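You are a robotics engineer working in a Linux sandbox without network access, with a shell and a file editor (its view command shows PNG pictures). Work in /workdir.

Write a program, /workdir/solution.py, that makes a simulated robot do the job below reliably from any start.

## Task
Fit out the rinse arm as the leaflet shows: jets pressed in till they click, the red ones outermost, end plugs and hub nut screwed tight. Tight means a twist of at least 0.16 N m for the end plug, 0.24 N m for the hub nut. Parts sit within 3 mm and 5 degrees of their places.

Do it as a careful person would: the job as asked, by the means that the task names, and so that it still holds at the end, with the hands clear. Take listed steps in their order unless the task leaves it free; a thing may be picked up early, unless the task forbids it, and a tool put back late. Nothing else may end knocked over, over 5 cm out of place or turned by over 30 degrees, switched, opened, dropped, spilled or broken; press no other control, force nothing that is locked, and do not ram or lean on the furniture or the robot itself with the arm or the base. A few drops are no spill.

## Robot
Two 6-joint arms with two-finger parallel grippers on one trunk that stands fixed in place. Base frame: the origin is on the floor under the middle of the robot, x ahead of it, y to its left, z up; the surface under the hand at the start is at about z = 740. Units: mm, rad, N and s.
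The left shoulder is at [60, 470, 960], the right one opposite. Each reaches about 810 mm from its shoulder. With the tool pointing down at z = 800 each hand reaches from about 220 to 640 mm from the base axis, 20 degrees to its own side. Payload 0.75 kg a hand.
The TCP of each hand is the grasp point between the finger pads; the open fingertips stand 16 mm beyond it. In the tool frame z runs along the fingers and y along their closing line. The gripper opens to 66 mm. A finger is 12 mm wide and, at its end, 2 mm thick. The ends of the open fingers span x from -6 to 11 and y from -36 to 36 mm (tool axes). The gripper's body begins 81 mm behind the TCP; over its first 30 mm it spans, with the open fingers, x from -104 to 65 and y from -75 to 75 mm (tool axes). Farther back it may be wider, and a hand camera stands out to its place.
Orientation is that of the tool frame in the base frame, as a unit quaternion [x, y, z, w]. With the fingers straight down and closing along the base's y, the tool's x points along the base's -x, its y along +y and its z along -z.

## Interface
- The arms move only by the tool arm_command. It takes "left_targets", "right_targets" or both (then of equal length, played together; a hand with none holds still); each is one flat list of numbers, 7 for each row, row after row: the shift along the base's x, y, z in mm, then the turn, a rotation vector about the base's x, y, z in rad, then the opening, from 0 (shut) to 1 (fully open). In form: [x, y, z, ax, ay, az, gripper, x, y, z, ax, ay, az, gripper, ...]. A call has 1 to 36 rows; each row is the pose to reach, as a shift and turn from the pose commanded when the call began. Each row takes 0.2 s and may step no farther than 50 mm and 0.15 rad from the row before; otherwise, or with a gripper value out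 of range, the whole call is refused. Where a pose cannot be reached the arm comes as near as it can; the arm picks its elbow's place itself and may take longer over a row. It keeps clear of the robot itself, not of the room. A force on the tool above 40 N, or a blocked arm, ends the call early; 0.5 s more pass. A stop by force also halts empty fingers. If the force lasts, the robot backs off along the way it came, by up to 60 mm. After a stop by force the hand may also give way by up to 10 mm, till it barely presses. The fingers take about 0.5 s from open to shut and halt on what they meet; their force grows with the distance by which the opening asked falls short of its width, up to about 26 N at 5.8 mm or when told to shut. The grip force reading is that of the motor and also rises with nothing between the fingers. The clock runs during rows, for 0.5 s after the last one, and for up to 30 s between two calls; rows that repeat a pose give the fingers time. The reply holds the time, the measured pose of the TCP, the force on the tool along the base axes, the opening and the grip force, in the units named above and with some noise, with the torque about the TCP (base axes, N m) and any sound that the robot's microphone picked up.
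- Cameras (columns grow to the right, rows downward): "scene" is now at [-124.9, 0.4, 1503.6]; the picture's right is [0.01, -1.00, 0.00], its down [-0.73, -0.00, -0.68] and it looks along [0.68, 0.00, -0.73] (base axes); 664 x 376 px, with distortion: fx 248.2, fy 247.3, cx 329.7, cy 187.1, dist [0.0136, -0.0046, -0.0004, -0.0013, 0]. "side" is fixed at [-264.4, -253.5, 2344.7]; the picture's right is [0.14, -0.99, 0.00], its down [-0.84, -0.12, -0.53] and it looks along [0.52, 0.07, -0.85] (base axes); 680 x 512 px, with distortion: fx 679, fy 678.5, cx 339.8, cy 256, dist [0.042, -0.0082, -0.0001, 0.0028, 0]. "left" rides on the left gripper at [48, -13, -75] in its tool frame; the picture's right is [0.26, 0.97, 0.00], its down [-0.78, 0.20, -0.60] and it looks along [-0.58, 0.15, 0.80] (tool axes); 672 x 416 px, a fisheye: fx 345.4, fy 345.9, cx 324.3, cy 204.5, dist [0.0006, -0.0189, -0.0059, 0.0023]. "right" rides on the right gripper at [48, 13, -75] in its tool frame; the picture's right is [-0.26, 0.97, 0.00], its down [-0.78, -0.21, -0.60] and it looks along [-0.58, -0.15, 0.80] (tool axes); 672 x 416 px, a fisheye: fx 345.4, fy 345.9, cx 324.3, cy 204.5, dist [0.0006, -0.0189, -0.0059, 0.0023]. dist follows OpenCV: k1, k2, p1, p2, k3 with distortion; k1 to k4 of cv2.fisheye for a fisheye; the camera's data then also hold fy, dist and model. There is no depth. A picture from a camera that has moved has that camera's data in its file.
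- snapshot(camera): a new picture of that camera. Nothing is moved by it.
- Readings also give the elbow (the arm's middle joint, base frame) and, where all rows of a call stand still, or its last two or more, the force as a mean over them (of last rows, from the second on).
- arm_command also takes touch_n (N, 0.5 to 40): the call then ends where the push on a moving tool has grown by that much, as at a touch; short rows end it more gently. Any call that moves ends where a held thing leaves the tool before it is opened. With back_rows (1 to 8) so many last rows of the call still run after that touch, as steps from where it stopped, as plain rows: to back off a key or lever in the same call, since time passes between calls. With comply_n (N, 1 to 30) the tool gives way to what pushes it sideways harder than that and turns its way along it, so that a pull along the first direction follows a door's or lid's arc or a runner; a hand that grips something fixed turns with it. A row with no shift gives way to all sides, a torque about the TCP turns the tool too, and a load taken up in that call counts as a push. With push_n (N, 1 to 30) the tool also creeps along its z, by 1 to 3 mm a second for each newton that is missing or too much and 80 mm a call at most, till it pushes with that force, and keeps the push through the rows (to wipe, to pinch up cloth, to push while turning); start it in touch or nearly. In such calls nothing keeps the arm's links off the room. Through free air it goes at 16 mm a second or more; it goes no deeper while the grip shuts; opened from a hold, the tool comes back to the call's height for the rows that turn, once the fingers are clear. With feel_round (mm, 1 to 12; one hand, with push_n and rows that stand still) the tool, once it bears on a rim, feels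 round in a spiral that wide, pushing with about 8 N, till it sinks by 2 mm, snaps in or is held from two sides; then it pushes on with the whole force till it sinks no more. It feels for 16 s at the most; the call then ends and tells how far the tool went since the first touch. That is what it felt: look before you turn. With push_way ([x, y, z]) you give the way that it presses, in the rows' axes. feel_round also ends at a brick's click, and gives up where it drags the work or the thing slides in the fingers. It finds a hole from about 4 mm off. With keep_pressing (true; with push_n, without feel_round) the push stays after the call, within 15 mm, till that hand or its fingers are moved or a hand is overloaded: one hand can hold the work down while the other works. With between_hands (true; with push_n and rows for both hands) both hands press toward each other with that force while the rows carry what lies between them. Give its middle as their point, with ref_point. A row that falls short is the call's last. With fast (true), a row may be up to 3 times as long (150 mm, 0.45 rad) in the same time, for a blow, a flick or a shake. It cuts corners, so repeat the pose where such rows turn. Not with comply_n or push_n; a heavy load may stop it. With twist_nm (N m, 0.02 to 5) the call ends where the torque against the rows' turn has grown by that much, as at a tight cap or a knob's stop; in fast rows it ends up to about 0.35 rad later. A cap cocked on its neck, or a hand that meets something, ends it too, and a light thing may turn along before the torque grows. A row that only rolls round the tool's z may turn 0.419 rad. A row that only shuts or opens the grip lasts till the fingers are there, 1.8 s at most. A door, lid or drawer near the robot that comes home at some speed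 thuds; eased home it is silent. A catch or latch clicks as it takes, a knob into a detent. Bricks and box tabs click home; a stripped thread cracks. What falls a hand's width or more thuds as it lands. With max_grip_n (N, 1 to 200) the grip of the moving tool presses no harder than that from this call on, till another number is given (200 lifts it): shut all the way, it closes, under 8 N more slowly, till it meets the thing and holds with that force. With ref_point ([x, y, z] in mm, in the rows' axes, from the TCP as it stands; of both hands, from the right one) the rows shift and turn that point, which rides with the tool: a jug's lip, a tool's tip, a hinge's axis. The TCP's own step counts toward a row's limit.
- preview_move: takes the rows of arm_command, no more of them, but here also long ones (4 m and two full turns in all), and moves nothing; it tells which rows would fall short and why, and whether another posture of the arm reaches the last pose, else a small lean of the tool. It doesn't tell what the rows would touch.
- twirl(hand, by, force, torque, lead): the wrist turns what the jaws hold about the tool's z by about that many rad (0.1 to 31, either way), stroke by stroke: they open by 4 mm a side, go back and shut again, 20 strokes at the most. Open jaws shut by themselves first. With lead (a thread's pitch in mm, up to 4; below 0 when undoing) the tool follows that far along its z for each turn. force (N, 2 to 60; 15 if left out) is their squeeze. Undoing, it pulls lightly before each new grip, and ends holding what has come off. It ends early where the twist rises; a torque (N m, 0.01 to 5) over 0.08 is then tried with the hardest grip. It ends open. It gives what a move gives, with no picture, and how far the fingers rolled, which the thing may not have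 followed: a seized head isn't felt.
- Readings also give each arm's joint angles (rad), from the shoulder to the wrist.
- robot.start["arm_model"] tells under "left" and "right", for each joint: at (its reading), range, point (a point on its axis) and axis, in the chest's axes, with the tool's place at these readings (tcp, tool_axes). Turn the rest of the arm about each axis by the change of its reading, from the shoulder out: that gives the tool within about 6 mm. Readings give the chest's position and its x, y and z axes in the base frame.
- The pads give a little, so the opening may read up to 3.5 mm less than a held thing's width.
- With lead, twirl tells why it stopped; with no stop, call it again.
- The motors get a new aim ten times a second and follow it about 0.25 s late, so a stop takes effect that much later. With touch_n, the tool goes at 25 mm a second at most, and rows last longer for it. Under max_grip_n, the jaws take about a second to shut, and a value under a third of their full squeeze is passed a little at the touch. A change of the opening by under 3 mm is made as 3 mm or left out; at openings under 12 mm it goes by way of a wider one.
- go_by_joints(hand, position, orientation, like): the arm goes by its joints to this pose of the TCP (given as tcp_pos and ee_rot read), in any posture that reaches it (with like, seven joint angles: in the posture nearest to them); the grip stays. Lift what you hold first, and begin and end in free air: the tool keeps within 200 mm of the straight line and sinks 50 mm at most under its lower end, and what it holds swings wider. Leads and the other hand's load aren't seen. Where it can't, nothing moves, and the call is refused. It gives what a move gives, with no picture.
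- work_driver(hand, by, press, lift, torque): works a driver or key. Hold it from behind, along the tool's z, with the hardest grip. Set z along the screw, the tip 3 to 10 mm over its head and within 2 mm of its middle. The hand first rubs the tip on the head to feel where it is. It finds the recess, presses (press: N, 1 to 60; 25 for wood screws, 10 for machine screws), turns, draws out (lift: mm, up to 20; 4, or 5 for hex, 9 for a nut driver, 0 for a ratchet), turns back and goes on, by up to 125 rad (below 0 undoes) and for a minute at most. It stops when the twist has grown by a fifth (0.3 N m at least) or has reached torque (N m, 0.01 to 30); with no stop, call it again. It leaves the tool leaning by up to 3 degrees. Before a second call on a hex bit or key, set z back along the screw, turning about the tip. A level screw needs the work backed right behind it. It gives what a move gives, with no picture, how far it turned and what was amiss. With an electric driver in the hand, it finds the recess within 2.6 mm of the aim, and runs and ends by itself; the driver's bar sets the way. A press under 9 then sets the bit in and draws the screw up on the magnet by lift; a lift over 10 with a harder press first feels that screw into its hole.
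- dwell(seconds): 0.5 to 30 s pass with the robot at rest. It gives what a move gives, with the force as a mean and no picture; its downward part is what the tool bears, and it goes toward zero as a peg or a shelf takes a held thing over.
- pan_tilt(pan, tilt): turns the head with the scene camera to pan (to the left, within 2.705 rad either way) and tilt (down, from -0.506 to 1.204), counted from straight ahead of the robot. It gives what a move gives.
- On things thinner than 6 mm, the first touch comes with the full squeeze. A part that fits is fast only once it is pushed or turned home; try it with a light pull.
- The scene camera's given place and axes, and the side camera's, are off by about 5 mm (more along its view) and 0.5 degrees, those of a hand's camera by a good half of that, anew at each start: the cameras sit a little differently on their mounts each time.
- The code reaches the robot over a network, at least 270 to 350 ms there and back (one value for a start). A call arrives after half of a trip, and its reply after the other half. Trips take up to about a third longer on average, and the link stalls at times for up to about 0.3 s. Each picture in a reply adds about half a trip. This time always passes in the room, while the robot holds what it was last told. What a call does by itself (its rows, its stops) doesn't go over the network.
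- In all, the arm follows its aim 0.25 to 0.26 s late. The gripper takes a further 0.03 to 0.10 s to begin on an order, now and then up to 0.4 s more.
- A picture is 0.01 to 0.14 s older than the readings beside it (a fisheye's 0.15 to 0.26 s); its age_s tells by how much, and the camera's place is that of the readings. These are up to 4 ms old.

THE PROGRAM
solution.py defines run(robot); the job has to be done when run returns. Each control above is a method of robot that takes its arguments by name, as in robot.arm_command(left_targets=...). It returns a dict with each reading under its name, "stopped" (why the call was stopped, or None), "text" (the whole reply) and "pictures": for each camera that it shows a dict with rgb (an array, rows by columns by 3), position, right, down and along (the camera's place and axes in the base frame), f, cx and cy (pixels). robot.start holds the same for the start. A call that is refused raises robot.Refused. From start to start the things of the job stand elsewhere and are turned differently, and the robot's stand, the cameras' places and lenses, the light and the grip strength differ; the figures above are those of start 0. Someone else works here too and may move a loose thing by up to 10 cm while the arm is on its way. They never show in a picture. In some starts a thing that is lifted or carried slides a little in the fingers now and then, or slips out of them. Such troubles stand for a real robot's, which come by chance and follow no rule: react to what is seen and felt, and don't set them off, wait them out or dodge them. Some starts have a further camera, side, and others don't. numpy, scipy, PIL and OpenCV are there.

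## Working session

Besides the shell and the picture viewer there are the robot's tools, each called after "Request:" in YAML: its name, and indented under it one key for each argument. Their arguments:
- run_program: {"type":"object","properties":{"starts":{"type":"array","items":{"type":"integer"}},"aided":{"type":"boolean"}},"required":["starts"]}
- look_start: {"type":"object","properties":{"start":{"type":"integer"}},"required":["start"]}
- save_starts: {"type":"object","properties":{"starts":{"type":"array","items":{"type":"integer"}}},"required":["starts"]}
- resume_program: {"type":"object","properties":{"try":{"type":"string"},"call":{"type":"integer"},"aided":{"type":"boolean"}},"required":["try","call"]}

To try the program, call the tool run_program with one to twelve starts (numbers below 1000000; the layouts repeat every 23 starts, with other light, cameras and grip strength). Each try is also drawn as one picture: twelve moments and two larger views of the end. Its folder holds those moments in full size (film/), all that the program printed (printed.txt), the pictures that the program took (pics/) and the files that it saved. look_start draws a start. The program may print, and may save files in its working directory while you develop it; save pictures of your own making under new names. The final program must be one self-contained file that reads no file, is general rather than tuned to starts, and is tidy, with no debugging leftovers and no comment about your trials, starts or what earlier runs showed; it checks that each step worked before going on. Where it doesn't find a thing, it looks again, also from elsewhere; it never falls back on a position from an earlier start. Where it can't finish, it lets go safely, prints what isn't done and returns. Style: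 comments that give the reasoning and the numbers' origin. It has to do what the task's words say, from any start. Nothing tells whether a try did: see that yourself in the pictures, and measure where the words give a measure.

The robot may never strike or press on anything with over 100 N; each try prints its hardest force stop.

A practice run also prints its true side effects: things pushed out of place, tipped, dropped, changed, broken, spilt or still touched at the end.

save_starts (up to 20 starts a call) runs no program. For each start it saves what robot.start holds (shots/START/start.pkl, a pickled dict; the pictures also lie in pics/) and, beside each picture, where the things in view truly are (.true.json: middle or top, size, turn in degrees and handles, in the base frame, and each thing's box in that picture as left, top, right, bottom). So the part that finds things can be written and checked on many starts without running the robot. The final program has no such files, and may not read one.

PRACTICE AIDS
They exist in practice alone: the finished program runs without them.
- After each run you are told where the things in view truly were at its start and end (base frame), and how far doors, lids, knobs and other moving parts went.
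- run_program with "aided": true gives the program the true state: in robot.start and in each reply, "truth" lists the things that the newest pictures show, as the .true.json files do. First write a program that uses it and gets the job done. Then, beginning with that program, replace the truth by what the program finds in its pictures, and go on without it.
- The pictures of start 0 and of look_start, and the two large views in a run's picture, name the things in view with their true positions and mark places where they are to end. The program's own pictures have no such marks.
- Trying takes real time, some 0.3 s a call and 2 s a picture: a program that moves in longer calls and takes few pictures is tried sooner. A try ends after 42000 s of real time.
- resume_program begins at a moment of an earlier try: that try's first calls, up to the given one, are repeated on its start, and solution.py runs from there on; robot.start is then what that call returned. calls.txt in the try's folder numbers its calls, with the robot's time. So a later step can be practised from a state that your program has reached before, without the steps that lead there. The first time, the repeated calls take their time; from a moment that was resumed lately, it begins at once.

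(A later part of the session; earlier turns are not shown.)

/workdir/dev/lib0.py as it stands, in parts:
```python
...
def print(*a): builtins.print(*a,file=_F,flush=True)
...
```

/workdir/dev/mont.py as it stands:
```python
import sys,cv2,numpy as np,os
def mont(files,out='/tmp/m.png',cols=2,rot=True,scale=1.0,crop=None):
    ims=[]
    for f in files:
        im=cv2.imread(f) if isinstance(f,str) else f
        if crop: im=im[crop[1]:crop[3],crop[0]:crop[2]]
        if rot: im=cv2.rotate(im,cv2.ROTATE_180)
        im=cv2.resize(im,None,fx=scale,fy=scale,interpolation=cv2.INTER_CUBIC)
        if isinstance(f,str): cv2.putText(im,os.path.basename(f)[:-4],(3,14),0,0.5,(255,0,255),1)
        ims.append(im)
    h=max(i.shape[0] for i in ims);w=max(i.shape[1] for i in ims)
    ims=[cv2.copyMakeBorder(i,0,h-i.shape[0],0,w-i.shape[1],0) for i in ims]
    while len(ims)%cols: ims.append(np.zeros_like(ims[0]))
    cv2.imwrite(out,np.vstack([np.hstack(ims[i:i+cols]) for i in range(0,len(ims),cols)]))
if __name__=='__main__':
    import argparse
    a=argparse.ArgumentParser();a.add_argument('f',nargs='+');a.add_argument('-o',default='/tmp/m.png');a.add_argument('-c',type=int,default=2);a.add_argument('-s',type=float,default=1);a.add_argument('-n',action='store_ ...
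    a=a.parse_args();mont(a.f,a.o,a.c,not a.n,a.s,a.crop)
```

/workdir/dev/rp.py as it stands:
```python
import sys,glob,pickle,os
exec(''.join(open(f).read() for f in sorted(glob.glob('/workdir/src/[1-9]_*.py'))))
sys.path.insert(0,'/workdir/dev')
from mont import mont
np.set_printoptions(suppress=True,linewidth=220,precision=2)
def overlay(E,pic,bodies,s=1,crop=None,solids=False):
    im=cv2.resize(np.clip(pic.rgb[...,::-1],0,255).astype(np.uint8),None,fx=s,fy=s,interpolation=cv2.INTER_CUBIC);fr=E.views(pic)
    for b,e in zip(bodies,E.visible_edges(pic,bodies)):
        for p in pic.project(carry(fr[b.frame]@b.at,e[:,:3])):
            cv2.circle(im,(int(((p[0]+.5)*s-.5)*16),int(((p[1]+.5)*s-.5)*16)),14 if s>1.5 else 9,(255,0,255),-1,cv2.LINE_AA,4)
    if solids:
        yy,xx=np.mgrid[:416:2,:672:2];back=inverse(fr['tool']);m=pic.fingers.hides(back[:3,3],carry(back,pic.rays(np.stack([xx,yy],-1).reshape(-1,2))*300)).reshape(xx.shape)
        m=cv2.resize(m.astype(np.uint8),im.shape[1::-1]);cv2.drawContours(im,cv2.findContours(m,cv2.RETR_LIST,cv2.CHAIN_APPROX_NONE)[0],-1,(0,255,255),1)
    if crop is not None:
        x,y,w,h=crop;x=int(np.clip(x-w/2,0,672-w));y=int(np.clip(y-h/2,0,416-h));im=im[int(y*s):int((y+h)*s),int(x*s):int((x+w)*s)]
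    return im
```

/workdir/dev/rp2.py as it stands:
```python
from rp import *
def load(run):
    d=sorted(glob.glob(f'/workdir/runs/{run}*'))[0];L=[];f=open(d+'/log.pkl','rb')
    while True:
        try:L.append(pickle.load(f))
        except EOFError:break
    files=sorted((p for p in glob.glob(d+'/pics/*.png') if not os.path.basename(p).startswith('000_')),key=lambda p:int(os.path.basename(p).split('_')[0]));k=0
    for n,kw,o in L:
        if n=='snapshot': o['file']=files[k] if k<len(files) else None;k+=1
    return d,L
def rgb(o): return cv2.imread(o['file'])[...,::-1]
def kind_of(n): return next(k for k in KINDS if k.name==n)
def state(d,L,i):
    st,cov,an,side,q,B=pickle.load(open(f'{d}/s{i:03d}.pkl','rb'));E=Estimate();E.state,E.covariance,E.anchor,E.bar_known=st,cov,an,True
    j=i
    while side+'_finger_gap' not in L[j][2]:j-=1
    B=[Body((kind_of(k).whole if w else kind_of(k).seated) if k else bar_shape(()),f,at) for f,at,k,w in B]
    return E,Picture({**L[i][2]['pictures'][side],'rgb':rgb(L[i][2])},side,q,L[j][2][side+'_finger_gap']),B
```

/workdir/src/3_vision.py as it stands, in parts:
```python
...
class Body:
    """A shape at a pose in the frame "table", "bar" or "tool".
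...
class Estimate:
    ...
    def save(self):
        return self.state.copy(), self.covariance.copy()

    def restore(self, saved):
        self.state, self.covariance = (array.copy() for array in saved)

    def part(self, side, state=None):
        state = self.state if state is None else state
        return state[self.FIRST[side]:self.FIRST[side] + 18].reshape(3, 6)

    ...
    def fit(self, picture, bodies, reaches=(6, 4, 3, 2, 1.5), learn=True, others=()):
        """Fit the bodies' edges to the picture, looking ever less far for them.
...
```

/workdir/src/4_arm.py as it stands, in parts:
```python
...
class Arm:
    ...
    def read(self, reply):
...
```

```bash
cd /workdir; awk '/STEP hub nut/{c++} c>=1' runs/035_start119/log.txt | cut -c1-170 | head -60
```

```text
=== STEP hub nut 0 474.1
stance right 0.27 30.0 [40.24 76.65] [ 588.4  -421.5   734.09]
243 table [  -4.5 -277.1   -0.5] lean[0. 0.]  sup 0.97/518 moved [ 0.21  0.09 -0.46]
245 table [  -4.3 -276.8   -0.3] lean[0. 0.]  sup 0.96/623 moved [0.19 0.25 0.23]
   approach [ 0.09 -0.41  0.38]
252 table [  -4.6 -277.1   -0.1] lean[0. 0.]  sup 0.95/720 moved [-0.31 -0.29  0.15]
   gap 28.9
257 held [10.1 -3.6 21.9] lean[-0.5  0.2]  sup 0.87/632 moved [ 0.91 -3.63 -0.82]
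259 held [ 9.8 -3.5 22.6] lean[-0.4 -1.6]  sup 0.95/636 0.28/262 moved [-0.23  0.09  0.67]
269 held [ 9.8 -3.6 22.5] lean[0.  0.8]  sup 0.95/636 0.37/229 moved [-0.02 -0.07 -0.02]
   entered? nut 27 [ 0.06 -0.84 41.83] False [ 0.06  0.43 -1.66]
271 held [ 9.8 -3.6 22.5] lean[0.2 0.3]  sup 0.96/636 0.45/242 moved [ 0. -0.  0.]
280 held [ 9.8 -3.6 22.6] lean[0.6 0. ]  sup 0.97/636 0.35/238 moved [-0.02 -0.    0.04]
   entered? nut 27 [-0.02 -0.15 41.89] False [ 0.47 -0.3  -2.26]
282 held [ 9.8 -3.6 22.5] lean[0.2 0.4]  sup 0.96/636 0.36/227 moved [ 0.04  0.   -0.06]
293 held [ 9.8 -3.6 22.6] lean[0.3 0.6]  sup 0.97/636 0.30/224 moved [-0.03  0.    0.05]
   entered? nut 27 [ 1.64 -0.14 42.03] False [-0.02  0.03 -2.53]
295 held [ 9.8 -3.6 22.5] lean[0.1 0.5]  sup 0.96/637 0.33/227 moved [ 0.04 -0.   -0.07]
303 held [ 9.8 -3.6 22.6] lean[ 0.4 -0.1]  sup 0.98/636 0.28/220 moved [-0.07  0.01  0.09]
   entered? nut 27 [ 0.7  -2.34 42.17] False [-0.44 -0.22 -2.33]
305 held [ 9.9 -3.6 22.4] lean[-0.1  0.5]  sup 0.93/637 0.32/235 moved [ 0.09 -0.01 -0.16]
315 held [ 9.8 -3.6 22.5] lean[-0.   0.2]  sup 0.97/636 0.30/228 moved [-0.05  0.    0.09]
   entered? nut 27 [ 1.34  0.58 42.3 ] False [ 0.28  0.29 -1.24]
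317 held [ 9.8 -3.6 22.5] lean[-0.1  0.2]  sup 0.96/637 0.36/243 moved [ 0.02 -0.03 -0.04]
328 held [ 9.8 -3.6 22.5] lean[ 0.3 -0.6]  sup 0.96/636 0.24/224 moved [-0.03  0.03  0.04]
   entered? nut 27 [ 0.23 -0.15 42.43] False [ 1.35  0.39 -2.14]
330 held [ 9.8 -3.6 22.4] lean[0.  0.4]  sup 0.92/637 0.28/248 moved [ 0.03 -0.01 -0.1 ]
339 held [ 9.8 -3.6 22.5] lean[ 0.3 -0.1]  sup 0.96/636 0.36/220 moved [-0.03  0.03  0.08]
   entered? nut 27 [ 0.69 -1.31 42.62] False [ 0.09  0.12 -1.39]
341 held [ 9.8 -3.6 22.5] lean[0.4 0.2]  sup 0.97/637 0.28/234 moved [ 0.01  0.02 -0.03]
349 held [ 9.8 -3.6 22.6] lean[0.3 0.3]  sup 0.94/636 0.37/225 moved [-0.05 -0.02  0.1 ]
   entered? nut 27 [ 2.58 -0.74 42.57] False [ 0.18  0.01 -0.98]
351 held [ 9.9 -3.6 22.4] lean[-0.   0.3]  sup 0.96/637 0.33/237 moved [ 0.08 -0.01 -0.15]
362 held [ 9.8 -3.6 22.5] lean[ 0.2 -0.2]  sup 0.97/637 0.29/229 moved [-0.04  0.03  0.06]
   entered? nut 27 [ 1.93  0.84 42.98] False [ 0.78  0.65 -1.65]
364 held [ 9.8 -3.6 22.4] lean[0.2 0.3]  sup 0.94/637 0.33/228 moved [ 0.03  0.01 -0.08]
375 held [ 9.8 -3.6 22.5] lean[-0.1 -0.1]  sup 0.97/636 0.26/244 moved [-0.06 -0.02  0.1 ]
   entered? nut 27 [-0.86  1.02 43.04] False [ 0.24 -0.03 -1.07]
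377 held [ 9.8 -3.6 22.4] lean[0.1 0.6]  sup 0.97/637 0.28/230 moved [ 0.05  0.01 -0.1 ]
384 held [ 9.8 -3.6 22.5] lean[ 0.1 -0.2]  sup 0.99/637 0.19/237 moved [-0.06 -0.01  0.1 ]
   entered? nut 27 [-1.05 -0.37 43.15] False [-0.46 -0.16 -1.53]
386 held [ 9.8 -3.6 22.4] lean[0.3 0.3]  sup 0.95/637 0.29/232 moved [ 0.06 -0.01 -0.09]
393 held [ 9.8 -3.6 22.4] lean[-0.2 -0.3]  sup 0.95/637 0.21/230 moved [-0.02 -0.01  0.  ]
   entered? nut 27 [-0.57 -3.49 43.56] False [-0.29 -0.06 -0.75]
395 held [ 9.9 -3.6 22.4] lean[0.2 0.5]  sup 0.95/637 0.34/232 moved [ 0.03  0.04 -0.06]
403 held [ 9.8 -3.5 22.4] lean[0.5 0.2]  sup 0.97/637 0.37/217 moved [-0.03  0.01  0.05]
   entered? nut 28 [ 1.3  -1.77 43.79] False [ 0.23  0.26 -0.73]
!!! TROUBLE the hub nut does not go in
CHECKPOINT 404
=== STEP hub nut 0 713.1
406 held [ 9.8 -3.5 22.5] lean[-0.1  0. ]  sup 0.96/636 moved [-0.06 -0.01  0.12]
423 bar [ 0.   0.5 23.4] lean[3.5 5.1]  sup 0.15/491 0.70/389 moved [  0.04   0.51 -13.91]
425 survey right ['hub n', 'red j', 'red j', 'end p', 'end p', 'blue ', 'blue ', 'blue ', 'blue ']
stance right 0.2 30.0 [51.27 76.72] [310.49  99.73 733.71]
428 table [-271.8  248.8   -0. ] lean[0. 0.]  sup 0.98/509 moved [ 1.59  1.25 -0.03]
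430 table [-271.9  248.5   -0. ] lean[0. 0.]  sup 0.95/620 moved [-0.06 -0.31  0.03]
   approach [0.11 0.24 0.4 ]
435 table [-272.   248.2    0.2] lean[0. 0.]  sup 0.94/741 moved [-0.07 -0.23  0.24]
   gap 30.9
440 held [ 9.  -3.4 22.8] lean[0.4 0.7]  sup 0.88/645 moved [-0.37 -3.37  0.24]
```

```bash
cd /workdir; awk '/STEP hub nut/{exit} 1' runs/035_start119/log.txt | cut -c1-170 | head -80; cat dev/z.py
```

```text
CHECKPOINT 0
=== STEP bearing bush 0 0.0
   lock 0.92 911
7 cal  sup 0.00/0 True [ 593.   -157.48  772.85   -0.02]
   lock 0.81 1022
9 cal  sup 0.00/0 True [ 598.16 -151.84  769.73    0.  ]
   lock 0.97 1454
11 cal  sup 0.00/0 True [ 599.14 -152.22  767.3    -0.  ]
   lock 0.89 578
13 cal  sup 0.00/0 True [ 596.19 -155.35  767.38   -0.01]
   lock 0.94 862
16 cal  sup 0.00/0 True [ 588.59 -145.08  767.39    0.01]
   lock 0.97 1140
18 cal  sup 0.00/0 True [ 587.63 -143.82  768.      0.02]
   lock 0.86 640
20 cal  sup 0.00/0 True [ 587.34 -144.35  768.98    0.02]
22 survey left ['hub s', 'blue ', 'blue ', 'beari', 'red j']
24 survey left ['hub s', 'blue ', 'blue ', 'beari', 'red j']
26 survey left ['hub s', 'blue ', 'blue ', 'beari', 'red j']
   spot bearing bush [ 672.11 -463.59  735.51] 0.39 77 False 1
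28 survey left ['hub s', 'blue ', 'blue ', 'beari', 'red j', 'hub n', 'blue ', 'blue ', 'hub c', 'red j', 'end p']
31 survey right ['hub s', 'blue ', 'beari', 'red j', 'hub n', 'blue ', 'blue ', 'blue ', 'hub c', 'red j', 'end p', 'end p']
hand over [330.     0.   735.28] 0.04 0.03 22.0 [-17.17 -75.12]
35 table [-62.2 324.6   0.7] lean[0. 0.]  sup 1.00/444 moved [-0.61 -0.16  0.64]
37 table [-62.4 325.    0.6] lean[0. 0.]  sup 0.99/531 moved [-0.21  0.45 -0.02]
   approach [ 0.15  0.96 -1.32]
42 table [-62.2 325.1   0.9] lean[0. 0.]  sup 0.93/626 moved [0.2  0.09 0.24]
   gap 23.8
47 held [ 6.8 -0.  22.6] lean[0.1 0.3]  sup 0.91/552 moved [-0.72 -0.02 -0.32]
49 held [ 6.7  0.  22.7] lean[ 0.  -0.2]  sup 0.99/545 moved [-0.03  0.04  0.05]
stance right 0.03 22.0 [44.94 31.71] [330.66  -2.27 735.99]
63 table [-254.5  145.6    0.1] lean[0. 0.]  sup 0.98/457 moved [ 0.49 -0.11  0.12]
65 table [-254.1  145.7    0.1] lean[0. 0.]  sup 1.00/552 moved [ 0.38  0.13 -0.01]
   approach [-0.54  0.27 -0.73]
71 table [-254.1  145.6    0.3] lean[0. 0.]  sup 0.97/671 moved [-0.03 -0.08  0.15]
   gap 23.8
76 held [ 7.7 -3.3 23.5] lean[-0.2  0.3]  sup 0.87/556 moved [-0.19 -3.25  0.03]
78 held [ 7.7 -3.3 23.6] lean[0.4 0.1]  sup 0.91/555 0.93/1327 moved [ 0.02 -0.01  0.07]
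86 held [ 7.7 -3.2 23.6] lean[ 0.7 -0.3]  sup 0.83/555 0.90/1392 moved [ 0.01  0.04 -0.01]
   entered? bush 22 [-0.38  0.35 36.04] True [-0.24 -0.31 -0.69]
92 bar [-0.   0.7  7.6] lean[-0.4 -0.2]  sup 0.93/372 0.91/1218 moved [-0.05  0.67 -0.41]
   press 4 [2.3  1.91 7.87] [-4.1 -2.2 11.3] 15.6
   press 8 [2.46 1.94 7.67] [ 3.2  1.9 16. ] 15.6
   press 12 [2.48 2.05 7.1 ] [ 4.3  3.1 18.2] 15.6
   press 16 [1.92 1.8  6.06] [ 2.7  3.4 21. ] 15.6
   press 20 [1.82 1.6  5.69] [ 2.8  3.1 24. ] 15.6
   press 24 [1.88 1.51 5.7 ] [ 3.3  2.6 29. ] 15.6
   press 28 [1.58 1.13 5.74] [-6.3 -2.7 31.3] 15.6
   press 32 [1.85 0.55 5.59] [-7.4 -2.7 35.8] 15.6
114 bar [-0.5 -0.5  1.2] lean[0.7 0.7]  sup 0.93/338 0.91/1147 moved [-0.49 -0.47  0.19]
CHECKPOINT 114
=== STEP hub seal 0 236.2
hand over [310.    60.   735.56] 0.28 0.02 34.0 [-25.6  -98.63]
118 table [ 86.5 319.8   0.7] lean[0. 0.]  sup 0.99/718 moved [ 0.18 -0.95  0.74]
120 table [ 86.7 320.3   0.6] lean[0. 0.]  sup 0.99/832 moved [ 0.18  0.53 -0.16]
   approach [ 0.63 -0.04  0.61]
124 table [ 86.3 320.    0.5] lean[0. 0.]  sup 0.99/947 moved [-0.33 -0.29 -0.06]
   gap 38.8
129 held [ 8.1  0.1 20.6] lean[0.2 0.3]  sup 0.91/786 moved [-0.75  0.14  0.34]
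131 held [ 8.1  0.1 20.6] lean[-0.5 -0.1]  sup 0.99/786 moved [ 0.03 -0.   -0.04]
stance right 0.02 26.0 [49.54 31.68] [311.75  58.75 735.77]
146 table [-271.9  209.6    0.3] lean[0. 0.]  sup 0.99/760 moved [1.06 2.05 0.27]
148 table [-271.8  209.4    0.4] lean[0. 0.]  sup 0.99/926 moved [ 0.13 -0.16  0.11]
   approach [0.84 3.57 3.65]
157 table [-271.2  209.8    0.5] lean[0. 0.]  sup 0.99/1083 moved [0.59 0.38 0.13]
   gap 40.5
162 held [11.5 -3.6 20.9] lean[0.3 0.5]  sup 0.85/946 moved [ 0.64 -3.64 -1.  ]
164 held [11.5 -3.7 21.2] lean[0.4 0.3]  sup 0.83/1019 0.85/1169 moved [-0.02 -0.03  0.32]
173 held [11.5 -3.7 21.2] lean[-0.2  0.1]  sup 0.80/928 0.83/1319 moved [ 0.01 -0.02 -0.03]
   entered? seal 26 [ 0.54  0.27 17.33] True [ 0.21 -0.37  0.32]
   press 4 [0.65 0.07 2.37] [-6.1 -3.   8.8] 42.2
   press 8 [ 0.33 -0.05  1.44] [ 2.   1.6 12.6] 42.2
   press 12 [-0.15 -0.15 -0.01] [ 1.6  1.5 15.5] 42.2
182 bar [-1.  -0.3 12.1] lean[4.7 3.5]  sup 0.95/747 0.87/1054 moved [-0.97 -0.34 -7.47]
   press 4 [1.85 1.68 6.42] [-2.6 -0.5 12.8] 33.3
   press 8 [1.04 1.17 5.2 ] [-4.7 -3.  14.3] 33.3
   press 12 [1.02 1.13 5.07] [-5.4 -2.6 19.2] 33.3
   press 16 [1.17 1.12 4.93] [ 3.2  3.2 24.5] 33.3
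   press 20 [1.11 0.96 5.11] [-2.6 -0.8 23.6] 33.3
   press 24 [1.14 0.94 5.04] [ 0.5  0.  30.7] 33.3
# z.py RUN [-f] [-n] i...   crops (or full pictures with -f), overlay unless -n
from rp2 import *
d,L=load(sys.argv[1]);out=[];full='-f' in sys.argv;bare='-n' in sys.argv
for i in [int(a) for a in sys.argv[2:] if a[0]!='-']:
    E,pic,B=state(d,L,i);c=pic.project(carry(E.views(pic)[B[0].frame]@B[0].at,[0,0,6.]))
    im=overlay(E,pic,[] if bare else B,.8 if full else 2,None if full else (*c,190,170));out.append((255*(im/255)**.8).astype(np.uint8))
mont(out,cols=min(len(out),(2 if len(out)<5 else 3) if full else 4),rot=False)
```

```bash
cd /workdir/dev; cat rp2.py; cat > t20.py <<'E'
from rp2 import *
d,L=load('035_start119');out=[]
for i in (7,9,13,65):
    E,pic,B=state(d,L,i);print(i,E.part('right')[1])
    out.append(overlay(E,pic,[Body(pic.fingers,'tool')],1.0,None))
mont(out,cols=2,rot=False)
E
python t20.py
```

```text
from rp import *
def load(run):
    d=sorted(glob.glob(f'/workdir/runs/{run}*'))[0];L=[];f=open(d+'/log.pkl','rb')
    while True:
        try:L.append(pickle.load(f))
        except EOFError:break
    files=sorted((p for p in glob.glob(d+'/pics/*.png') if not os.path.basename(p).startswith('000_')),key=lambda p:int(os.path.basename(p).split('_')[0]));k=0
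    for n,kw,o in L:
        if n=='snapshot': o['file']=files[k] if k<len(files) else None;k+=1
    return d,L
def rgb(o): return cv2.imread(o['file'])[...,::-1]
def kind_of(n): return next(k for k in KINDS if k.name==n)
def state(d,L,i):
    st,cov,an,side,q,B=pickle.load(open(f'{d}/s{i:03d}.pkl','rb'));E=Estimate();E.state,E.covariance,E.anchor,E.bar_known=st,cov,an,True
    j=i
    while side+'_finger_gap' not in L[j][2]:j-=1
    B=[Body((kind_of(k).whole if w else kind_of(k).seated) if k else bar_shape(()),f,at) for f,at,k,w in B]
    return E,Picture({**L[i][2]['pictures'][side],'rgb':rgb(L[i][2])},side,q,L[j][2][side+'_finger_gap']),B
7 [ 0.33 -0.4   1.66  0.   -0.   -0.01]
9 [ 0.46 -0.76  1.64 -0.   -0.   -0.02]
13 [ 0.5  -0.93  1.56 -0.   -0.   -0.02]
65 [ 0.47 -0.96  1.51 -0.   -0.   -0.02]
```

View /tmp/m.png

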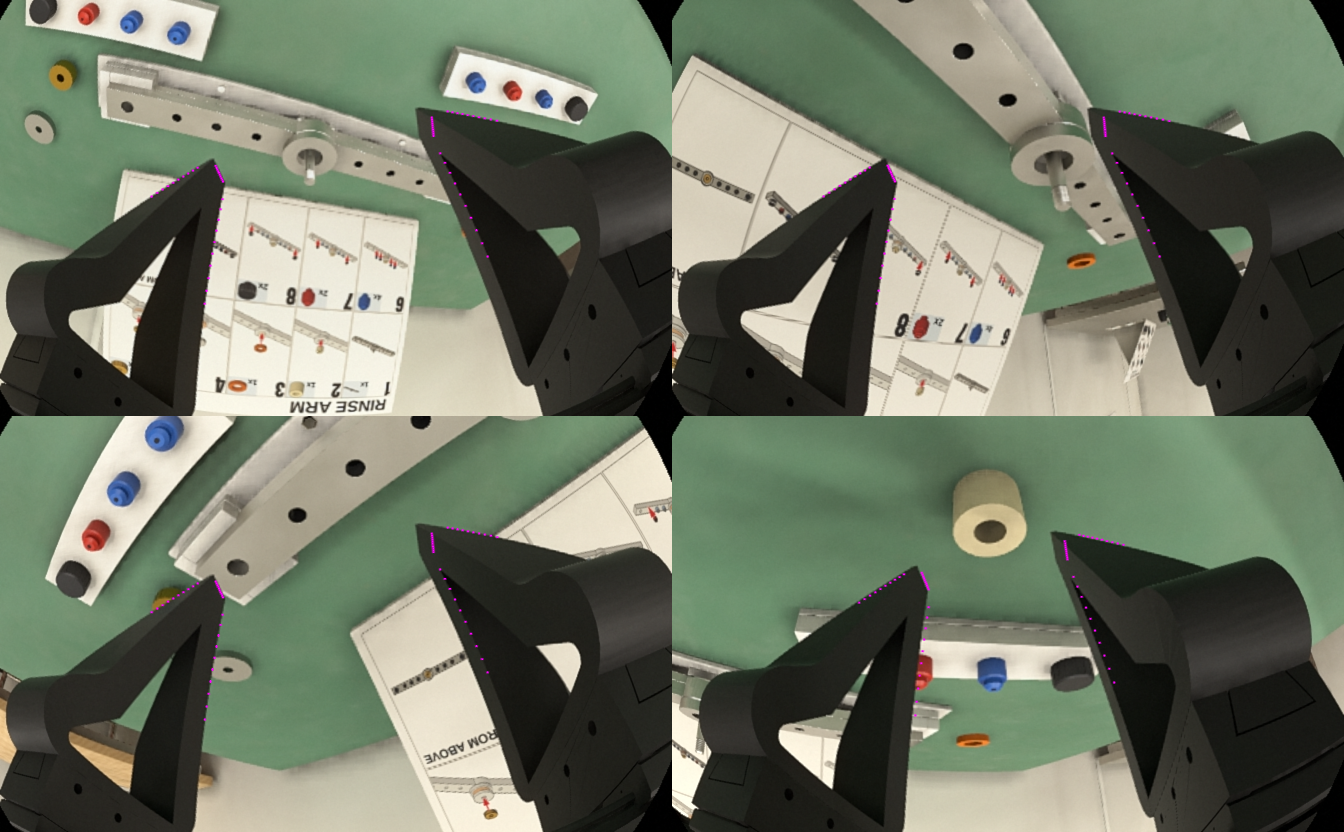

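```bash
cd /workdir/dev; cat rp.py | head -30; cat > t21.py <<'E'
from rp2 import *
import re,time
for run in sorted(glob.glob('/workdir/runs/0[23][0-9]_*')):
    n=os.path.basename(run)
    if n<'026' or n[:3] in('032','033','034') or not os.path.exists(run+'/log.pkl'): continue
    cal=[int(x) for x in re.findall(r'^(\d+) cal',open(run+'/log.txt').read(),re.M)]
    if not cal: continue
    d,L=load(n+'');line=n[-12:]
    last={}
    for i in cal:
        E,pic,B=state(d,L,i);b=Body(pic.fingers,'tool');S=E.save();E.fit(pic,[b],(2,));E.restore(S)
        last.setdefault(pic.side,[]).append(b.support); last[pic.side+'e']=E.part(pic.side)[1]
    for s in('right','left'):
        if s in last: line+=f" | {s[0]} {np.round(last[s],2)} {np.round(last[s+'e'][:3],1)} {np.round(1000*last[s+'e'][3:])}"
    print(line)
E
python t21.py
```

```text
import sys,glob,pickle,os
exec(''.join(open(f).read() for f in sorted(glob.glob('/workdir/src/[1-9]_*.py'))))
sys.path.insert(0,'/workdir/dev')
from mont import mont
np.set_printoptions(suppress=True,linewidth=220,precision=2)
def overlay(E,pic,bodies,s=1,crop=None,solids=False):
    im=cv2.resize(np.clip(pic.rgb[...,::-1],0,255).astype(np.uint8),None,fx=s,fy=s,interpolation=cv2.INTER_CUBIC);fr=E.views(pic)
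    for b,e in zip(bodies,E.visible_edges(pic,bodies)):
        for p in pic.project(carry(fr[b.frame]@b.at,e[:,:3])):
            cv2.circle(im,(int(((p[0]+.5)*s-.5)*16),int(((p[1]+.5)*s-.5)*16)),14 if s>1.5 else 9,(255,0,255),-1,cv2.LINE_AA,4)
    if solids:
        yy,xx=np.mgrid[:416:2,:672:2];back=inverse(fr['tool']);m=pic.fingers.hides(back[:3,3],carry(back,pic.rays(np.stack([xx,yy],-1).reshape(-1,2))*300)).reshape(xx.shape)
        m=cv2.resize(m.astype(np.uint8),im.shape[1::-1]);cv2.drawContours(im,cv2.findContours(m,cv2.RETR_LIST,cv2.CHAIN_APPROX_NONE)[0],-1,(0,255,255),1)
    if crop is not None:
        x,y,w,h=crop;x=int(np.clip(x-w/2,0,672-w));y=int(np.clip(y-h/2,0,416-h));im=im[int(y*s):int((y+h)*s),int(x*s):int((x+w)*s)]
    return im
026_start1 | r [1.   1.   1.   1.   1.   0.99 0.97 1.   1.   1.   1.   0.97 1.   1.   0.99 1.   0.99 1.   1.   1.   1.   1.   1.   0.98 1.   0.84 1.   1.   1.   0.97 1.   1.   0.97 1.   0.81 1.   1.   1.   0.94 1.   1.   0.98 0.97
 1.   1.   1.   1.   0.97 1.   1.   0.97 0.96 0.84 1.  ] [-2.2  1.9  0.4] [-1. -0. -3.]
026_start2 | r [1.   0.85 0.96 1.  ] [-4.  -2.9  4. ] [-1. -1. -3.] | l [1. 1. 1.] [ 2.5 -1.8 -0. ] [-7. -1.  1.]
026_start3 | r [0.97 1.   1.   1.  ] [-1.6  0.5  0.2] [ 3.  1. -3.] | l [0.97 1.   1.  ] [ 0.5 -1.6 -2.7] [-2.  0.  3.]
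026_start4 | r [0.81 0.98 1.   0.95] [-2.  -1.1  2.6] [ 2. -2.  3.] | l [1.   0.99 1.  ] [-3.9 -1.   3. ] [-1. -2. -6.]
029_start1 | r [1. 1. 1. 1.] [-2.2  1.9  0.4] [-1.  0. -3.] | l [1.   0.97 0.92] [ 1.7 -1.2 -3.4] [-0. -0. -2.]
029_start2 | r [1.   0.99 0.96 1.  ] [-4.  -2.8  4. ] [-0. -1. -3.] | l [1. 1. 1.] [ 2.5 -1.8 -0.1] [-7. -1.  1.]
030_start2 | r [0.97 0.96 0.97 1.  ] [-4.  -2.9  4. ] [-1. -1. -3.] | l [1. 1. 1.] [ 2.5 -1.8 -0. ] [-7. -1.  1.]
030_start3 | r [1. 1. 1. 1.] [-1.6  0.5  0.2] [ 3.  1. -2.] | l [0.99 1.   1.  ] [ 0.4 -1.6 -2.8] [-2.  1.  3.]
030_start5 | r [1.   0.99 1.   0.97] [-1.1 -0.6  1.5] [ 2. -4. -4.] | l [1. 1. 1.] [-3.5  0.7 -0.4] [-2.  1. -4.]
030_start6 | r [1.   1.   0.99 1.  ] [ 3.1  2.6 -2.2] [-0.  1.  2.] | l [1.   1.   0.94] [ 0.4 -2.4 -3.9] [ 1.  0. -3.]
031_start10 | r [0.97 0.99 1.   0.95] [ 1.1  0.8 -5.6] [ 1.  3. -1.] | l [1.   0.96 1.  ] [ 1.1 -1.7 -3.8] [ 6. -2.  0.]
031_start11 | r [1.   0.99 1.   1.  ] [-2.1 -0.2 -2.2] [-6.  1. -2.] | l [1.   0.97 1.  ] [ 3.7 -0.8 -0.6] [ 0.  2. -3.]
031_start12 | r [1. 1. 1. 1.] [0.7 2.4 3.6] [ 0. -0.  1.] | l [1. 1. 1.] [-2.5 -1.7  1.8] [-1.  1. -2.]
031_start13 | r [1.   0.93 1.   1.  ] [ 0.9 -1.4 -5.4] [-3.  2. -4.] | l [1. 1. 1.] [0.5 1.1 2.3] [-1. -1.  2.]
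031_start14 | r [1.   0.95 0.89 1.  ] [-6.4 -1.5  3.9] [ 1. -4.  2.] | l [0.99 0.97 0.99] [2.3 1.1 0.2] [-0. -1. -1.]
031_start7 | r [0.97 0.97 1.   1.  ] [-1.5 -0.1 -0.3] [-1. -1.  4.] | l [0.97 0.99 0.97] [-2.7  0.4  2.4] [-2. -0.  4.]
031_start8 | r [0.96 1.   1.   1.  ] [ 1.2 -0.8 -0.6] [ 5.  0. -5.] | l [1. 1. 1.] [ 3.2  0.8 -1.1] [ 1. -3. -7.]
031_start9 | r [0.94 0.96 0.97 1.  ] [-1.3  0.1  1.1] [ 1. -1.  4.] | l [0.97 0.97 1.  ] [ 2.  -1.6  2.7] [-6.  2.  0.]
035_start115 | r [1.   1.   0.96 1.  ] [-2.5  2.3 -1.6] [ 2. -1.  4.] | l [1. 1. 1.] [2.4 0.7 0.4] [-5.  1. -0.]
035_start116 | r [1. 1. 1. 1.] [ 3.2 -0.8 -1.8] [-1.  0. -4.] | l [1.   0.95 1.  ] [1.4 1.9 1.6] [-2.  1. -2.]
035_start117 | r [0.97 0.98 0.97 1.  ] [-2.3 -3.1  2. ] [ 1. -1. -1.] | l [1. 1. 1.] [ 1.8  1.8 -1.1] [-4. -0. -1.]
035_start118 | r [1. 1. 1. 1.] [ 1.2  0.7 -2.7] [-1. -0. -2.] | l [1. 1. 1.] [ 2.4  0.9 -0.6] [-0. -1. -6.]
035_start119 | r [0.87 0.89 0.88 0.84] [ 0.5 -0.9  1.6] [ -1.  -2. -19.] | l [1. 1. 1.] [ 4.8 -1.9 -3.5] [-2.  3. -2.]
035_start120 | r [0.97 0.99 1.   0.98] [-2.9  1.   4.1] [ 1.  1. -2.] | l [1.   0.97 1.  ] [-0.2 -1.2 -0.1] [-2. -3. -1.]
035_start121 | r [1.   0.99 1.   1.  ] [-1.7 -0.8  0.4] [-1. -0.  1.] | l [1.   1.   0.97] [-2.4 -0.   4.5] [ 4. -3. -3.]
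035_start122 | r [0.99 0.99 1.   1.  ] [-4.  -0.6  1.6] [-1.  2. -4.] | l [1.   0.97 0.94] [-1.8  1.   2. ] [-2. -1.  2.]
```

```bash
cd /workdir; cat > dev/t22.py <<'E'
import glob,re,collections,numpy as np
S=collections.defaultdict(list)
for d in sorted(glob.glob('/workdir/runs/03[015]_*'))+sorted(glob.glob('/workdir/runs/03[6-9]_*'))+sorted(glob.glob('/workdir/runs/04*')):
    t=open(d+'/log.txt').read()
    for s in t.split('=== STEP ')[1:]:
        h=s.split('\n')[0].split(); name=h[1][:4] if h[1]!='jet' else 'jet'
        for c,w,a,b,n in re.findall(r'^(\d+) (held|bar) .*sup ([\d.]+)/\d+ ([\d.]+)/(\d+)',s,re.M):
            S[name,w].append((float(b),int(n),float(a),d[-12:],int(c)))
for k,v in sorted(S.items()):
    a=np.array([x[:2] for x in v if '119' not in x[3]]);print(k,len(a),np.percentile(a[:,0],[0,1,5,25,50]).round(2),np.percentile(a[:,1],[0,5,50]).round())
    print('    ',[x for x in sorted(v) if '119' not in x[3]][:3])
E
python dev/t22.py; grep -n -B14 -A12 'TROUBLE' runs/035_start117/log.txt | cut -c1-210
```

```text
('bush', 'bar') 46 [0.78 0.8  0.82 0.85 0.88] [ 952. 1044. 1185.]
     [(0.78, 1247, 0.94, '035_start118', 76), (0.82, 1115, 0.96, '035_start117', 127), (0.82, 1224, 0.9, '035_start118', 59)]
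('bush', 'held') 46 [0.81 0.81 0.83 0.86 0.9 ] [ 698.  725. 1182.]
     [(0.81, 876, 0.94, '/031_start13', 58), (0.82, 1226, 0.83, '035_start117', 91), (0.83, 759, 0.95, '035_start120', 51)]
('cove', 'bar') 20 [0.75 0.75 0.76 0.79 0.84] [771. 793. 916.]
     [(0.75, 893, 0.9, '035_start117', 242), (0.76, 771, 0.89, '/031_start14', 224), (0.76, 1000, 0.9, 's/031_start8', 235)]
('cove', 'held') 52 [0.72 0.73 0.75 0.8  0.84] [730. 798. 992.]
     [(0.72, 793, 0.91, '035_start122', 215), (0.73, 988, 0.94, '035_start116', 354), (0.74, 919, 0.94, '/031_start13', 194)]
('jet', 'bar') 121 [0.64 0.67 0.72 0.8  0.85] [496. 517. 785.]
     [(0.64, 849, 0.96, '035_start117', 755), (0.66, 1049, 1.0, '035_start117', 604), (0.69, 823, 0.98, '035_start118', 712)]
('jet', 'held') 330 [0.66 0.7  0.76 0.83 0.89] [547. 625. 896.]
     [(0.66, 590, 0.83, '035_start117', 745), (0.67, 668, 0.82, '035_start118', 704), (0.7, 818, 1.0, '035_start117', 733)]
('nut', 'bar') 512 [0.36 0.42 0.46 0.56 0.62] [217. 275. 335.]
     [(0.36, 336, 0.95, '/031_start11', 324), (0.36, 393, 0.95, 's/030_start5', 530), (0.4, 321, 0.9, '035_start118', 332)]
('nut', 'held') 54 [0.31 0.32 0.38 0.46 0.54] [165. 178. 214.]
     [(0.31, 214, 0.96, '035_start118', 241), (0.33, 230, 0.97, '035_start118', 256), (0.37, 219, 0.95, '/031_start12', 368)]
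('plug', 'bar') 516 [0.62 0.66 0.74 0.86 0.94] [ 74. 114. 176.]
     [(0.62, 126, 0.98, '035_start118', 806), (0.64, 145, 0.97, '035_start117', 894), (0.65, 149, 0.92, '035_start117', 910)]
('plug', 'held') 82 [0.79 0.8  0.81 0.91 0.96] [ 67.  74. 243.]
     [(0.79, 146, 0.83, '035_start122', 764), (0.8, 148, 0.9, '035_start118', 767), (0.81, 150, 0.85, 's/031_start9', 776)]
('seal', 'bar') 40 [0.77 0.77 0.77 0.82 0.84] [ 837.  900. 1018.]
     [(0.77, 914, 0.8, '035_start122', 185), (0.77, 1013, 0.89, '035_start117', 190), (0.77, 1063, 0.93, 's/031_start8', 202)]
('seal', 'held') 58 [0.66 0.68 0.73 0.78 0.84] [ 863.  927. 1216.]
     [(0.66, 1206, 0.75, '035_start117', 181), (0.69, 948, 0.78, '035_start122', 159), (0.71, 980, 0.76, 's/030_start2', 162)]
186-   approach [ 0.05 -0.99 -2.08]
187-614 table [-135.9  122.4   16. ] lean[0. 0.]  sup 0.97/266 moved [-0.04 -0.53  0.07]
188-   gap 16.3
189-619 held [ 8.2 -0.3 19.5] lean[-0.5 -1.2]  sup 0.94/208 moved [ 0.47 -0.26 -0.16]
190-621 held [ 8.4 -0.2 19.5] lean[ 2.4 -0.8]  sup 0.92/209 0.89/1023 moved [0.24 0.03 0.02]
191-631 held [ 8.5 -0.  19.4] lean[0.2 1. ]  sup 0.66/209 0.88/1175 moved [ 0.09  0.18 -0.11]
192-   entered? jet 43 [ 0.68 -0.22  0.88] True [-0.31  0.16 -2.61]
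193-   press 4 [ 0.65 -0.48  0.69] [-5.7 -6.5 10.9] 16.3
194-   press 8 [ 0.24 -0.6  -0.  ] [-1.4 -4.2 14.4] 16.3
195-   press 12 [ 0.16 -1.   -1.03] [ 5.5  2.3 18.6] 16.3
196-   press 16 [ 0.21 -1.19 -0.86] [ 4.  -0.3 22.9] 16.3
197-   press 20 [ 0.14 -1.25 -1.04] [15.9 12.3 28.5] 16.3
198-   press 24 [ 0.22 -1.47 -0.95] [10.5  6.1 35.6] 16.3
199-   >> 639 stopped in row 4 (right hand): the force on the tool passed its limit at 47 N (the readings are from after the stop); the commanded pose is now the measured one
200:!!! TROUBLE stopped in row 4 (right hand): the force on the tool passed its limit at 47 N (the readings are from after the stop); the commanded pose is now the measured one
201-CHECKPOINT 639
202-=== STEP blue jet 55 1171.2
203-646 bar [ 0.5 55.2  0.8] lean[0.5 0. ]  sup 0.98/174 0.73/572 moved [0.48 0.21 0.3 ]
204-648 bar [ 0.4 55.5  0.5] lean[0.1 0.2]  sup 0.93/184 0.90/616 moved [ 0.43  0.52 -0.  ]
205-   press 4 [0.79 0.26 1.3 ] [-4.9 -4.   9.3] 0.0
206-   press 8 [ 0.4  -0.23  1.31] [-0.8 -0.1 12.7] 0.0
207-   >> 658 heard: snap
208-   press 12 [ 0.36 -0.67  0.52] [ 6.8  5.2 14. ] 0.0
209-662 bar [ 0.5 55.3 -0.8] lean[0.6 0.3]  sup 0.92/182 0.90/633 moved [ 0.47  0.34 -0.79]
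210-CHECKPOINT 662
211-=== STEP blue jet 95 1210.9
212-664 survey right ['red j', 'end p', 'blue ']
```

```bash
cd /workdir; awk '/STEP hub seal/{c=1} /STEP hub nut/{exit} c' runs/035_start116/log.txt | grep -v ' table \| press ' | cut -c1-150; grep ' cal ' runs/035_start116/log.txt
```

```text
=== STEP hub seal 0 323.4
hand over [330.    20.   738.07] 0.23 0.02 34.0 [-27.67 -94.04]
   approach [ 0.06  0.41 -2.38]
   gap 38.9
165 held [ 7.5  0.  19.6] lean[ 2.7 -1.9]  sup 0.78/829 moved [1.   0.01 1.12]
167 held [ 7.5 -0.  19.7] lean[0.2 0.1]  sup 0.98/822 moved [ 0.   -0.05  0.04]
stance right 0.02 22.0 [61.11 31.57] [329.79  18.84 738.12]
   approach [ 0.21  0.46 -1.48]
   gap 38.9
193 held [ 6.6 -0.1 17.5] lean[-0.4  1.3]  sup 0.94/906 moved [ 0.12 -0.07 -0.56]
195 held [ 6.2 -0.2 18.1] lean[ 0.4 -0.3]  sup 0.83/935 0.85/1286 moved [-0.33 -0.12  0.59]
207 held [ 6.3 -0.2 18.1] lean[-0.1  0. ]  sup 0.80/912 0.85/1377 moved [0.05 0.02 0.04]
   entered? seal 23 [ 3.45  0.2  20.88] False [-0.35  0.07 -2.79]
209 held [ 6.3 -0.2 18.1] lean[0.4 0. ]  sup 0.84/937 0.83/1325 moved [-0.02 -0.01 -0.01]
217 held [ 6.3 -0.1 18. ] lean[-1.  -0.3]  sup 0.77/910 0.87/1199 moved [ 0.05  0.05 -0.11]
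   entered? seal 22 [-1.82  0.19 20.87] False [-0.52 -0.21 -2.04]
219 held [ 6.2 -0.1 18. ] lean[-0.2 -0.6]  sup 0.86/944 0.81/1288 moved [-0.14 -0.    0.03]
227 held [ 6.3 -0.2 18. ] lean[0.9 0.6]  sup 0.76/909 0.80/1285 moved [ 0.15 -0.02 -0.08]
   entered? seal 22 [ 1.66  0.99 20.89] False [ 0.51 -0.01  0.71]
229 held [ 6.3 -0.1 17.9] lean[ 0.3 -0.1]  sup 0.86/942 0.83/1325 moved [-0.02  0.02 -0.04]
240 held [ 6.4 -0.1 17.9] lean[-0.1  0.3]  sup 0.79/909 0.85/1219 moved [ 0.07  0.02 -0.05]
   entered? seal 22 [-1.25 -0.18 21.03] False [-1.82 -0.41 -2.4 ]
242 held [ 7.6 -0.1 21.5] lean[ 0.  -0.5]  sup 0.88/927 0.83/1339 moved [1.22 0.03 3.65]
252 held [ 7.7 -0.1 21.4] lean[0.4 0.7]  sup 0.79/891 0.84/1303 moved [ 0.15 -0.04 -0.1 ]
   entered? seal 23 [ 1.03  1.06 20.87] False [ 0.59 -0.08  0.13]
254 held [ 7.6 -0.2 21.6] lean[-0.5 -0.3]  sup 0.83/924 0.79/1257 moved [-0.11 -0.04  0.13]
262 held [ 7.7 -0.1 21.4] lean[-0.4 -0.1]  sup 0.86/897 0.85/1353 moved [ 0.1   0.04 -0.12]
   entered? seal 23 [ 2.38  1.74 21.35] False [ 0.29 -0.22  0.55]
264 held [ 9.2 -0.1 24.5] lean[1.6 1. ]  sup 0.85/932 0.81/1337 moved [1.43 0.04 3.05]
274 held [ 9.4 -0.1 24.3] lean[ 0.9 -0.2]  sup 0.81/889 0.86/1301 moved [ 0.24  0.03 -0.23]
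   entered? seal 26 [-0.02 -0.78 19.65] True [-0.19 -0.29 -0.5 ]
283 bar [-0.3 -0.5 13.2] lean[0.3 0.3]  sup 0.89/835 0.86/1073 moved [-0.32 -0.5  -6.4 ]
300 bar [-1.1 -0.8 10.1] lean[0.2 0. ]  sup 0.98/588 0.84/1066 moved [-1.09 -0.83  0.08]
CHECKPOINT 300
=== STEP hub cover 0 601.0
stance right 0.0 26.0 [-1.57 31.58] [ 690.86 -487.29  736.57]
   approach [ 0.65  0.2  -0.1 ]
   gap 48.3
315 held [ 7.3  0.1 19.5] lean[ 0.5 -0.7]  sup 0.91/874 moved [-0.27  0.15  0.11]
317 held [ 7.4  0.2 19.4] lean[0.9 0.4]  sup 0.92/874 0.87/1082 moved [ 0.08  0.01 -0.07]
328 held [ 7.1  0.1 19.6] lean[-1.4 -1. ]  sup 0.93/883 0.87/1073 moved [-0.23 -0.04  0.16]
   entered? cover 24 [-0.2   0.28 42.04] False [-1.33 -0.67 -1.64]
330 held [ 7.1  0.1 19.5] lean[-0.8  0.1]  sup 0.93/890 0.85/1079 moved [-0.06 -0.04 -0.11]
341 held [ 6.9  0.1 19.4] lean[-0.2 -0.4]  sup 0.95/894 0.79/1027 moved [-0.11  0.01 -0.09]
   entered? cover 22 [-0.94  0.29 42.61] False [ 0.29  0.5  -0.48]
343 held [ 7.   0.1 19.3] lean[0.5 0.5]  sup 0.95/894 0.81/1070 moved [ 0.05 -0.02 -0.03]
354 held [ 7.   0.1 19.3] lean[ 0.2 -0.4]  sup 0.94/895 0.73/988 moved [ 0.01  0.01 -0.06]
   entered? cover 22 [ 1.4  -0.05 37.48] True [-0.03 -0.2   0.89]
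359 bar [ 0.6  0.2 21.2] lean[1.5 0.2]  sup 0.96/847 0.83/1066 moved [0.64 0.24 0.21]
CHECKPOINT 359
7 cal  sup 0.00/0 True [ 576.23 -135.7   773.53    0.07]
9 cal  sup 0.00/0 True [ 588.84 -143.86  773.82    0.02]
11 cal  sup 0.00/0 True [ 590.38 -146.22  771.27   -0.  ]
13 cal  sup 0.00/0 True [ 590.47 -145.96  771.08   -0.  ]
16 cal  sup 0.00/0 True [ 588.52 -143.88  771.08    0.01]
18 cal  sup 0.00/0 True [ 588.68 -144.59  770.85    0.01]
20 cal  sup 0.00/0 True [ 588.41 -145.3   771.2     0.01]
```

```bash
cd /workdir/dev; python z.py 035_start119 259 269 403 1148 2>&1 | tail -3; ls /workdir/runs/035_start119/s11[345]*; grep -n -A25 'CHECKPOINT 882' /workdir/runs/035_start119/log.txt | cut -c1-160 | head -8; tail -22 /workdir/runs/035_start119/log.txt | cut -c1-200
```

```text
    st,cov,an,side,q,B=pickle.load(open(f'{d}/s{i:03d}.pkl','rb'));E=Estimate();E.state,E.covariance,E.anchor,E.bar_known=st,cov,an,True
                                   ~~~~^^^^^^^^^^^^^^^^^^^^^^^^^^
FileNotFoundError: [Errno 2] No such file or directory: '/workdir/runs/035_start119/s1148.pkl'
/workdir/runs/035_start119/s1136.pkl
/workdir/runs/035_start119/s114.pkl
/workdir/runs/035_start119/s1155.pkl
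/workdir/runs/035_start119/s1157.pkl
274:CHECKPOINT 882
275-=== STEP hub nut 0 1460.2
276-887 bar [ 1.2  1.  36.7] lean[0.3 0.1]  sup 0.96/611 0.70/303 moved [ 1.19  1.01 -0.62]
277-screw 0.19 30.0 76.98
278-889 bar [-1.6 -1.  41.4] lean[-2.4 -4.2]  sup 0.52/667 0.54/609 moved [-1.64 -0.96  4.11]
279-894 bar [ 0.9  0.4 37.3] lean[0.4 0. ]  sup 0.94/696 0.45/284 moved [ 0.9   0.44 -4.88]
280-902 bar [-0.3  0.5 36.8] lean[0.1 0. ]  sup 0.92/728 0.33/332 moved [-0.35  0.51 -0.07]
281-910 bar [-0.5  0.5 36.5] lean[0.2 0.1]  sup 0.93/737 0.37/305 moved [-0.5   0.54  0.08]
1022 bar [-0.6  0.1 31.3] lean[-0. -0.]  sup 0.94/738 0.47/367 moved [-0.57  0.11 -0.13]
1030 bar [-0.4 -0.  30.8] lean[-0.1 -0.1]  sup 0.92/721 0.60/355 moved [-0.39 -0.   -0.09]
1038 bar [ 0.2 -0.3 30.6] lean[ 0.1 -0.1]  sup 0.95/734 0.48/361 moved [ 0.25 -0.31  0.21]
1046 bar [-0.1 -0.  30.1] lean[-0.1 -0.1]  sup 0.89/737 0.76/373 moved [-0.1  -0.04 -0.18]
   idle  [ 0.06  0.09  0.06  0.04  0.03 -0.04  0.01  0.1   0.07  0.06  0.13  0.15]
1060 bar [-0.4 -0.2 30.2] lean[-0.   0.1]  sup 0.88/733 0.70/366 moved [-0.37 -0.17  0.07]
   rises [ 0.05  0.04  0.05  0.01  0.01  0.04  0.03 -0.06 -0.01 -0.01 -0.01 -0.09] 28.9
1079 bar [-0.2 -0.1 29.9] lean[-0.  0.]  sup 0.90/741 0.68/372 moved [-0.2  -0.09  0.15]
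   rises [ 0.01  0.03  0.03 -0.    0.02  0.08  0.02 -0.08  0.    0.02 -0.   -0.06] 28.9
1098 bar [-0.2  0.  29.4] lean[ 0. -0.]  sup 0.90/727 0.77/389 moved [-0.16  0.01 -0.12]
   rises [ 0.06 -0.    0.02  0.02  0.01  0.11  0.   -0.09 -0.05  0.03 -0.05 -0.18] 28.9
1117 bar [-0.3 -0.2 29. ] lean[-0.1 -0.1]  sup 0.89/723 0.76/397 moved [-0.28 -0.17 -0.08]
   rises [ 0.01 -0.02  0.02  0.1  -0.04  0.02  0.02 -0.06  0.01  0.04 -0.03  0.  ] 28.9
1136 bar [-0.2  0.5 28.5] lean[-0.2 -0.2]  sup 0.90/705 0.47/385 moved [-0.23  0.49 -0.13]
   >> 1148 stopped in row 3 (right hand): the held thing left the tool; the commanded pose is now the measured one
!!! TROUBLE stopped in row 3 (right hand): the held thing left the tool; the commanded pose is now the measured one
CHECKPOINT 1148
=== STEP hub nut 0 1952.0
1155 bar [-0.4  0.3 28.2] lean[-0.1 -0. ]  sup 0.89/597 0.74/340 moved [-0.38  0.28 -9.08]
screw 0.2 30.0 76.96
1157 bar [-0.4 -3.5 29.6] lean[ 0.5 -1. ]  sup 0.87/614 0.51/600 moved [-0.42 -3.54 -7.74]
!!! TROUBLE the hub nut is not on its place
```

```bash
cd /workdir/dev; python z.py 035_start119 -f 259 403 1136 1157 2>&1 | tail -3; python - <<'E'
from rp2 import *
d,L=load('035_start119')
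for i in range(1137,1150):
    n,k,o=L[i];print(i,n,o.get('right_finger_gap'),o.get('right_finger_force'),o.get('right_force'),o.get('right_ft_torque'),o.get('stopped'))
E
```

```text
1137 arm_command 42.2 0.9 [-12.9, -6.2, 2.9] [-0.09, -0.1, 0.0] None
1138 arm_command 42.2 0.8 [-6.1, -1.3, 3.2] [-0.1, -0.02, 0.02] None
1139 arm_command 28.9 26.4 [0.8, -1.2, 7.9] [0.06, 0.38, 0.09] None
1140 arm_command 28.9 25.7 [12.5, 5.2, -2.7] [0.01, 0.31, 0.28] None
1141 arm_command 29.2 25.5 [11.6, 6.1, -3.4] [-0.01, 0.26, 0.37] None
1142 arm_command 29.6 25.9 [15.3, 6.8, -4.4] [0.02, 0.25, 0.36] None
1143 arm_command 28.6 26.2 [13.1, 7.4, -5.5] [0.06, 0.11, 0.09] None
1144 arm_command 27.2 25.9 [11.3, 6.3, -5.3] [0.17, -0.18, -0.02] None
1145 arm_command 26.9 26.2 [11.1, 6.2, 6.1] [-0.01, 0.24, 0.25] None
1146 arm_command 25.8 25.9 [-1.5, -1.7, 2.0] [0.32, -0.15, 0.18] None
1147 arm_command 25.8 26.0 [2.0, -0.3, 2.8] [0.28, -0.09, 0.35] None
1148 arm_command 0.0 20.2 [5.5, 3.1, -0.1] [-0.08, 0.2, -0.1] stopped in row 3 (right hand): the held thing left the tool; the commanded pose is now the measured one
1149 arm_command 0.0 20.6 [0.6, -0.7, -0.2] [0.04, 0.01, -0.05] None
```

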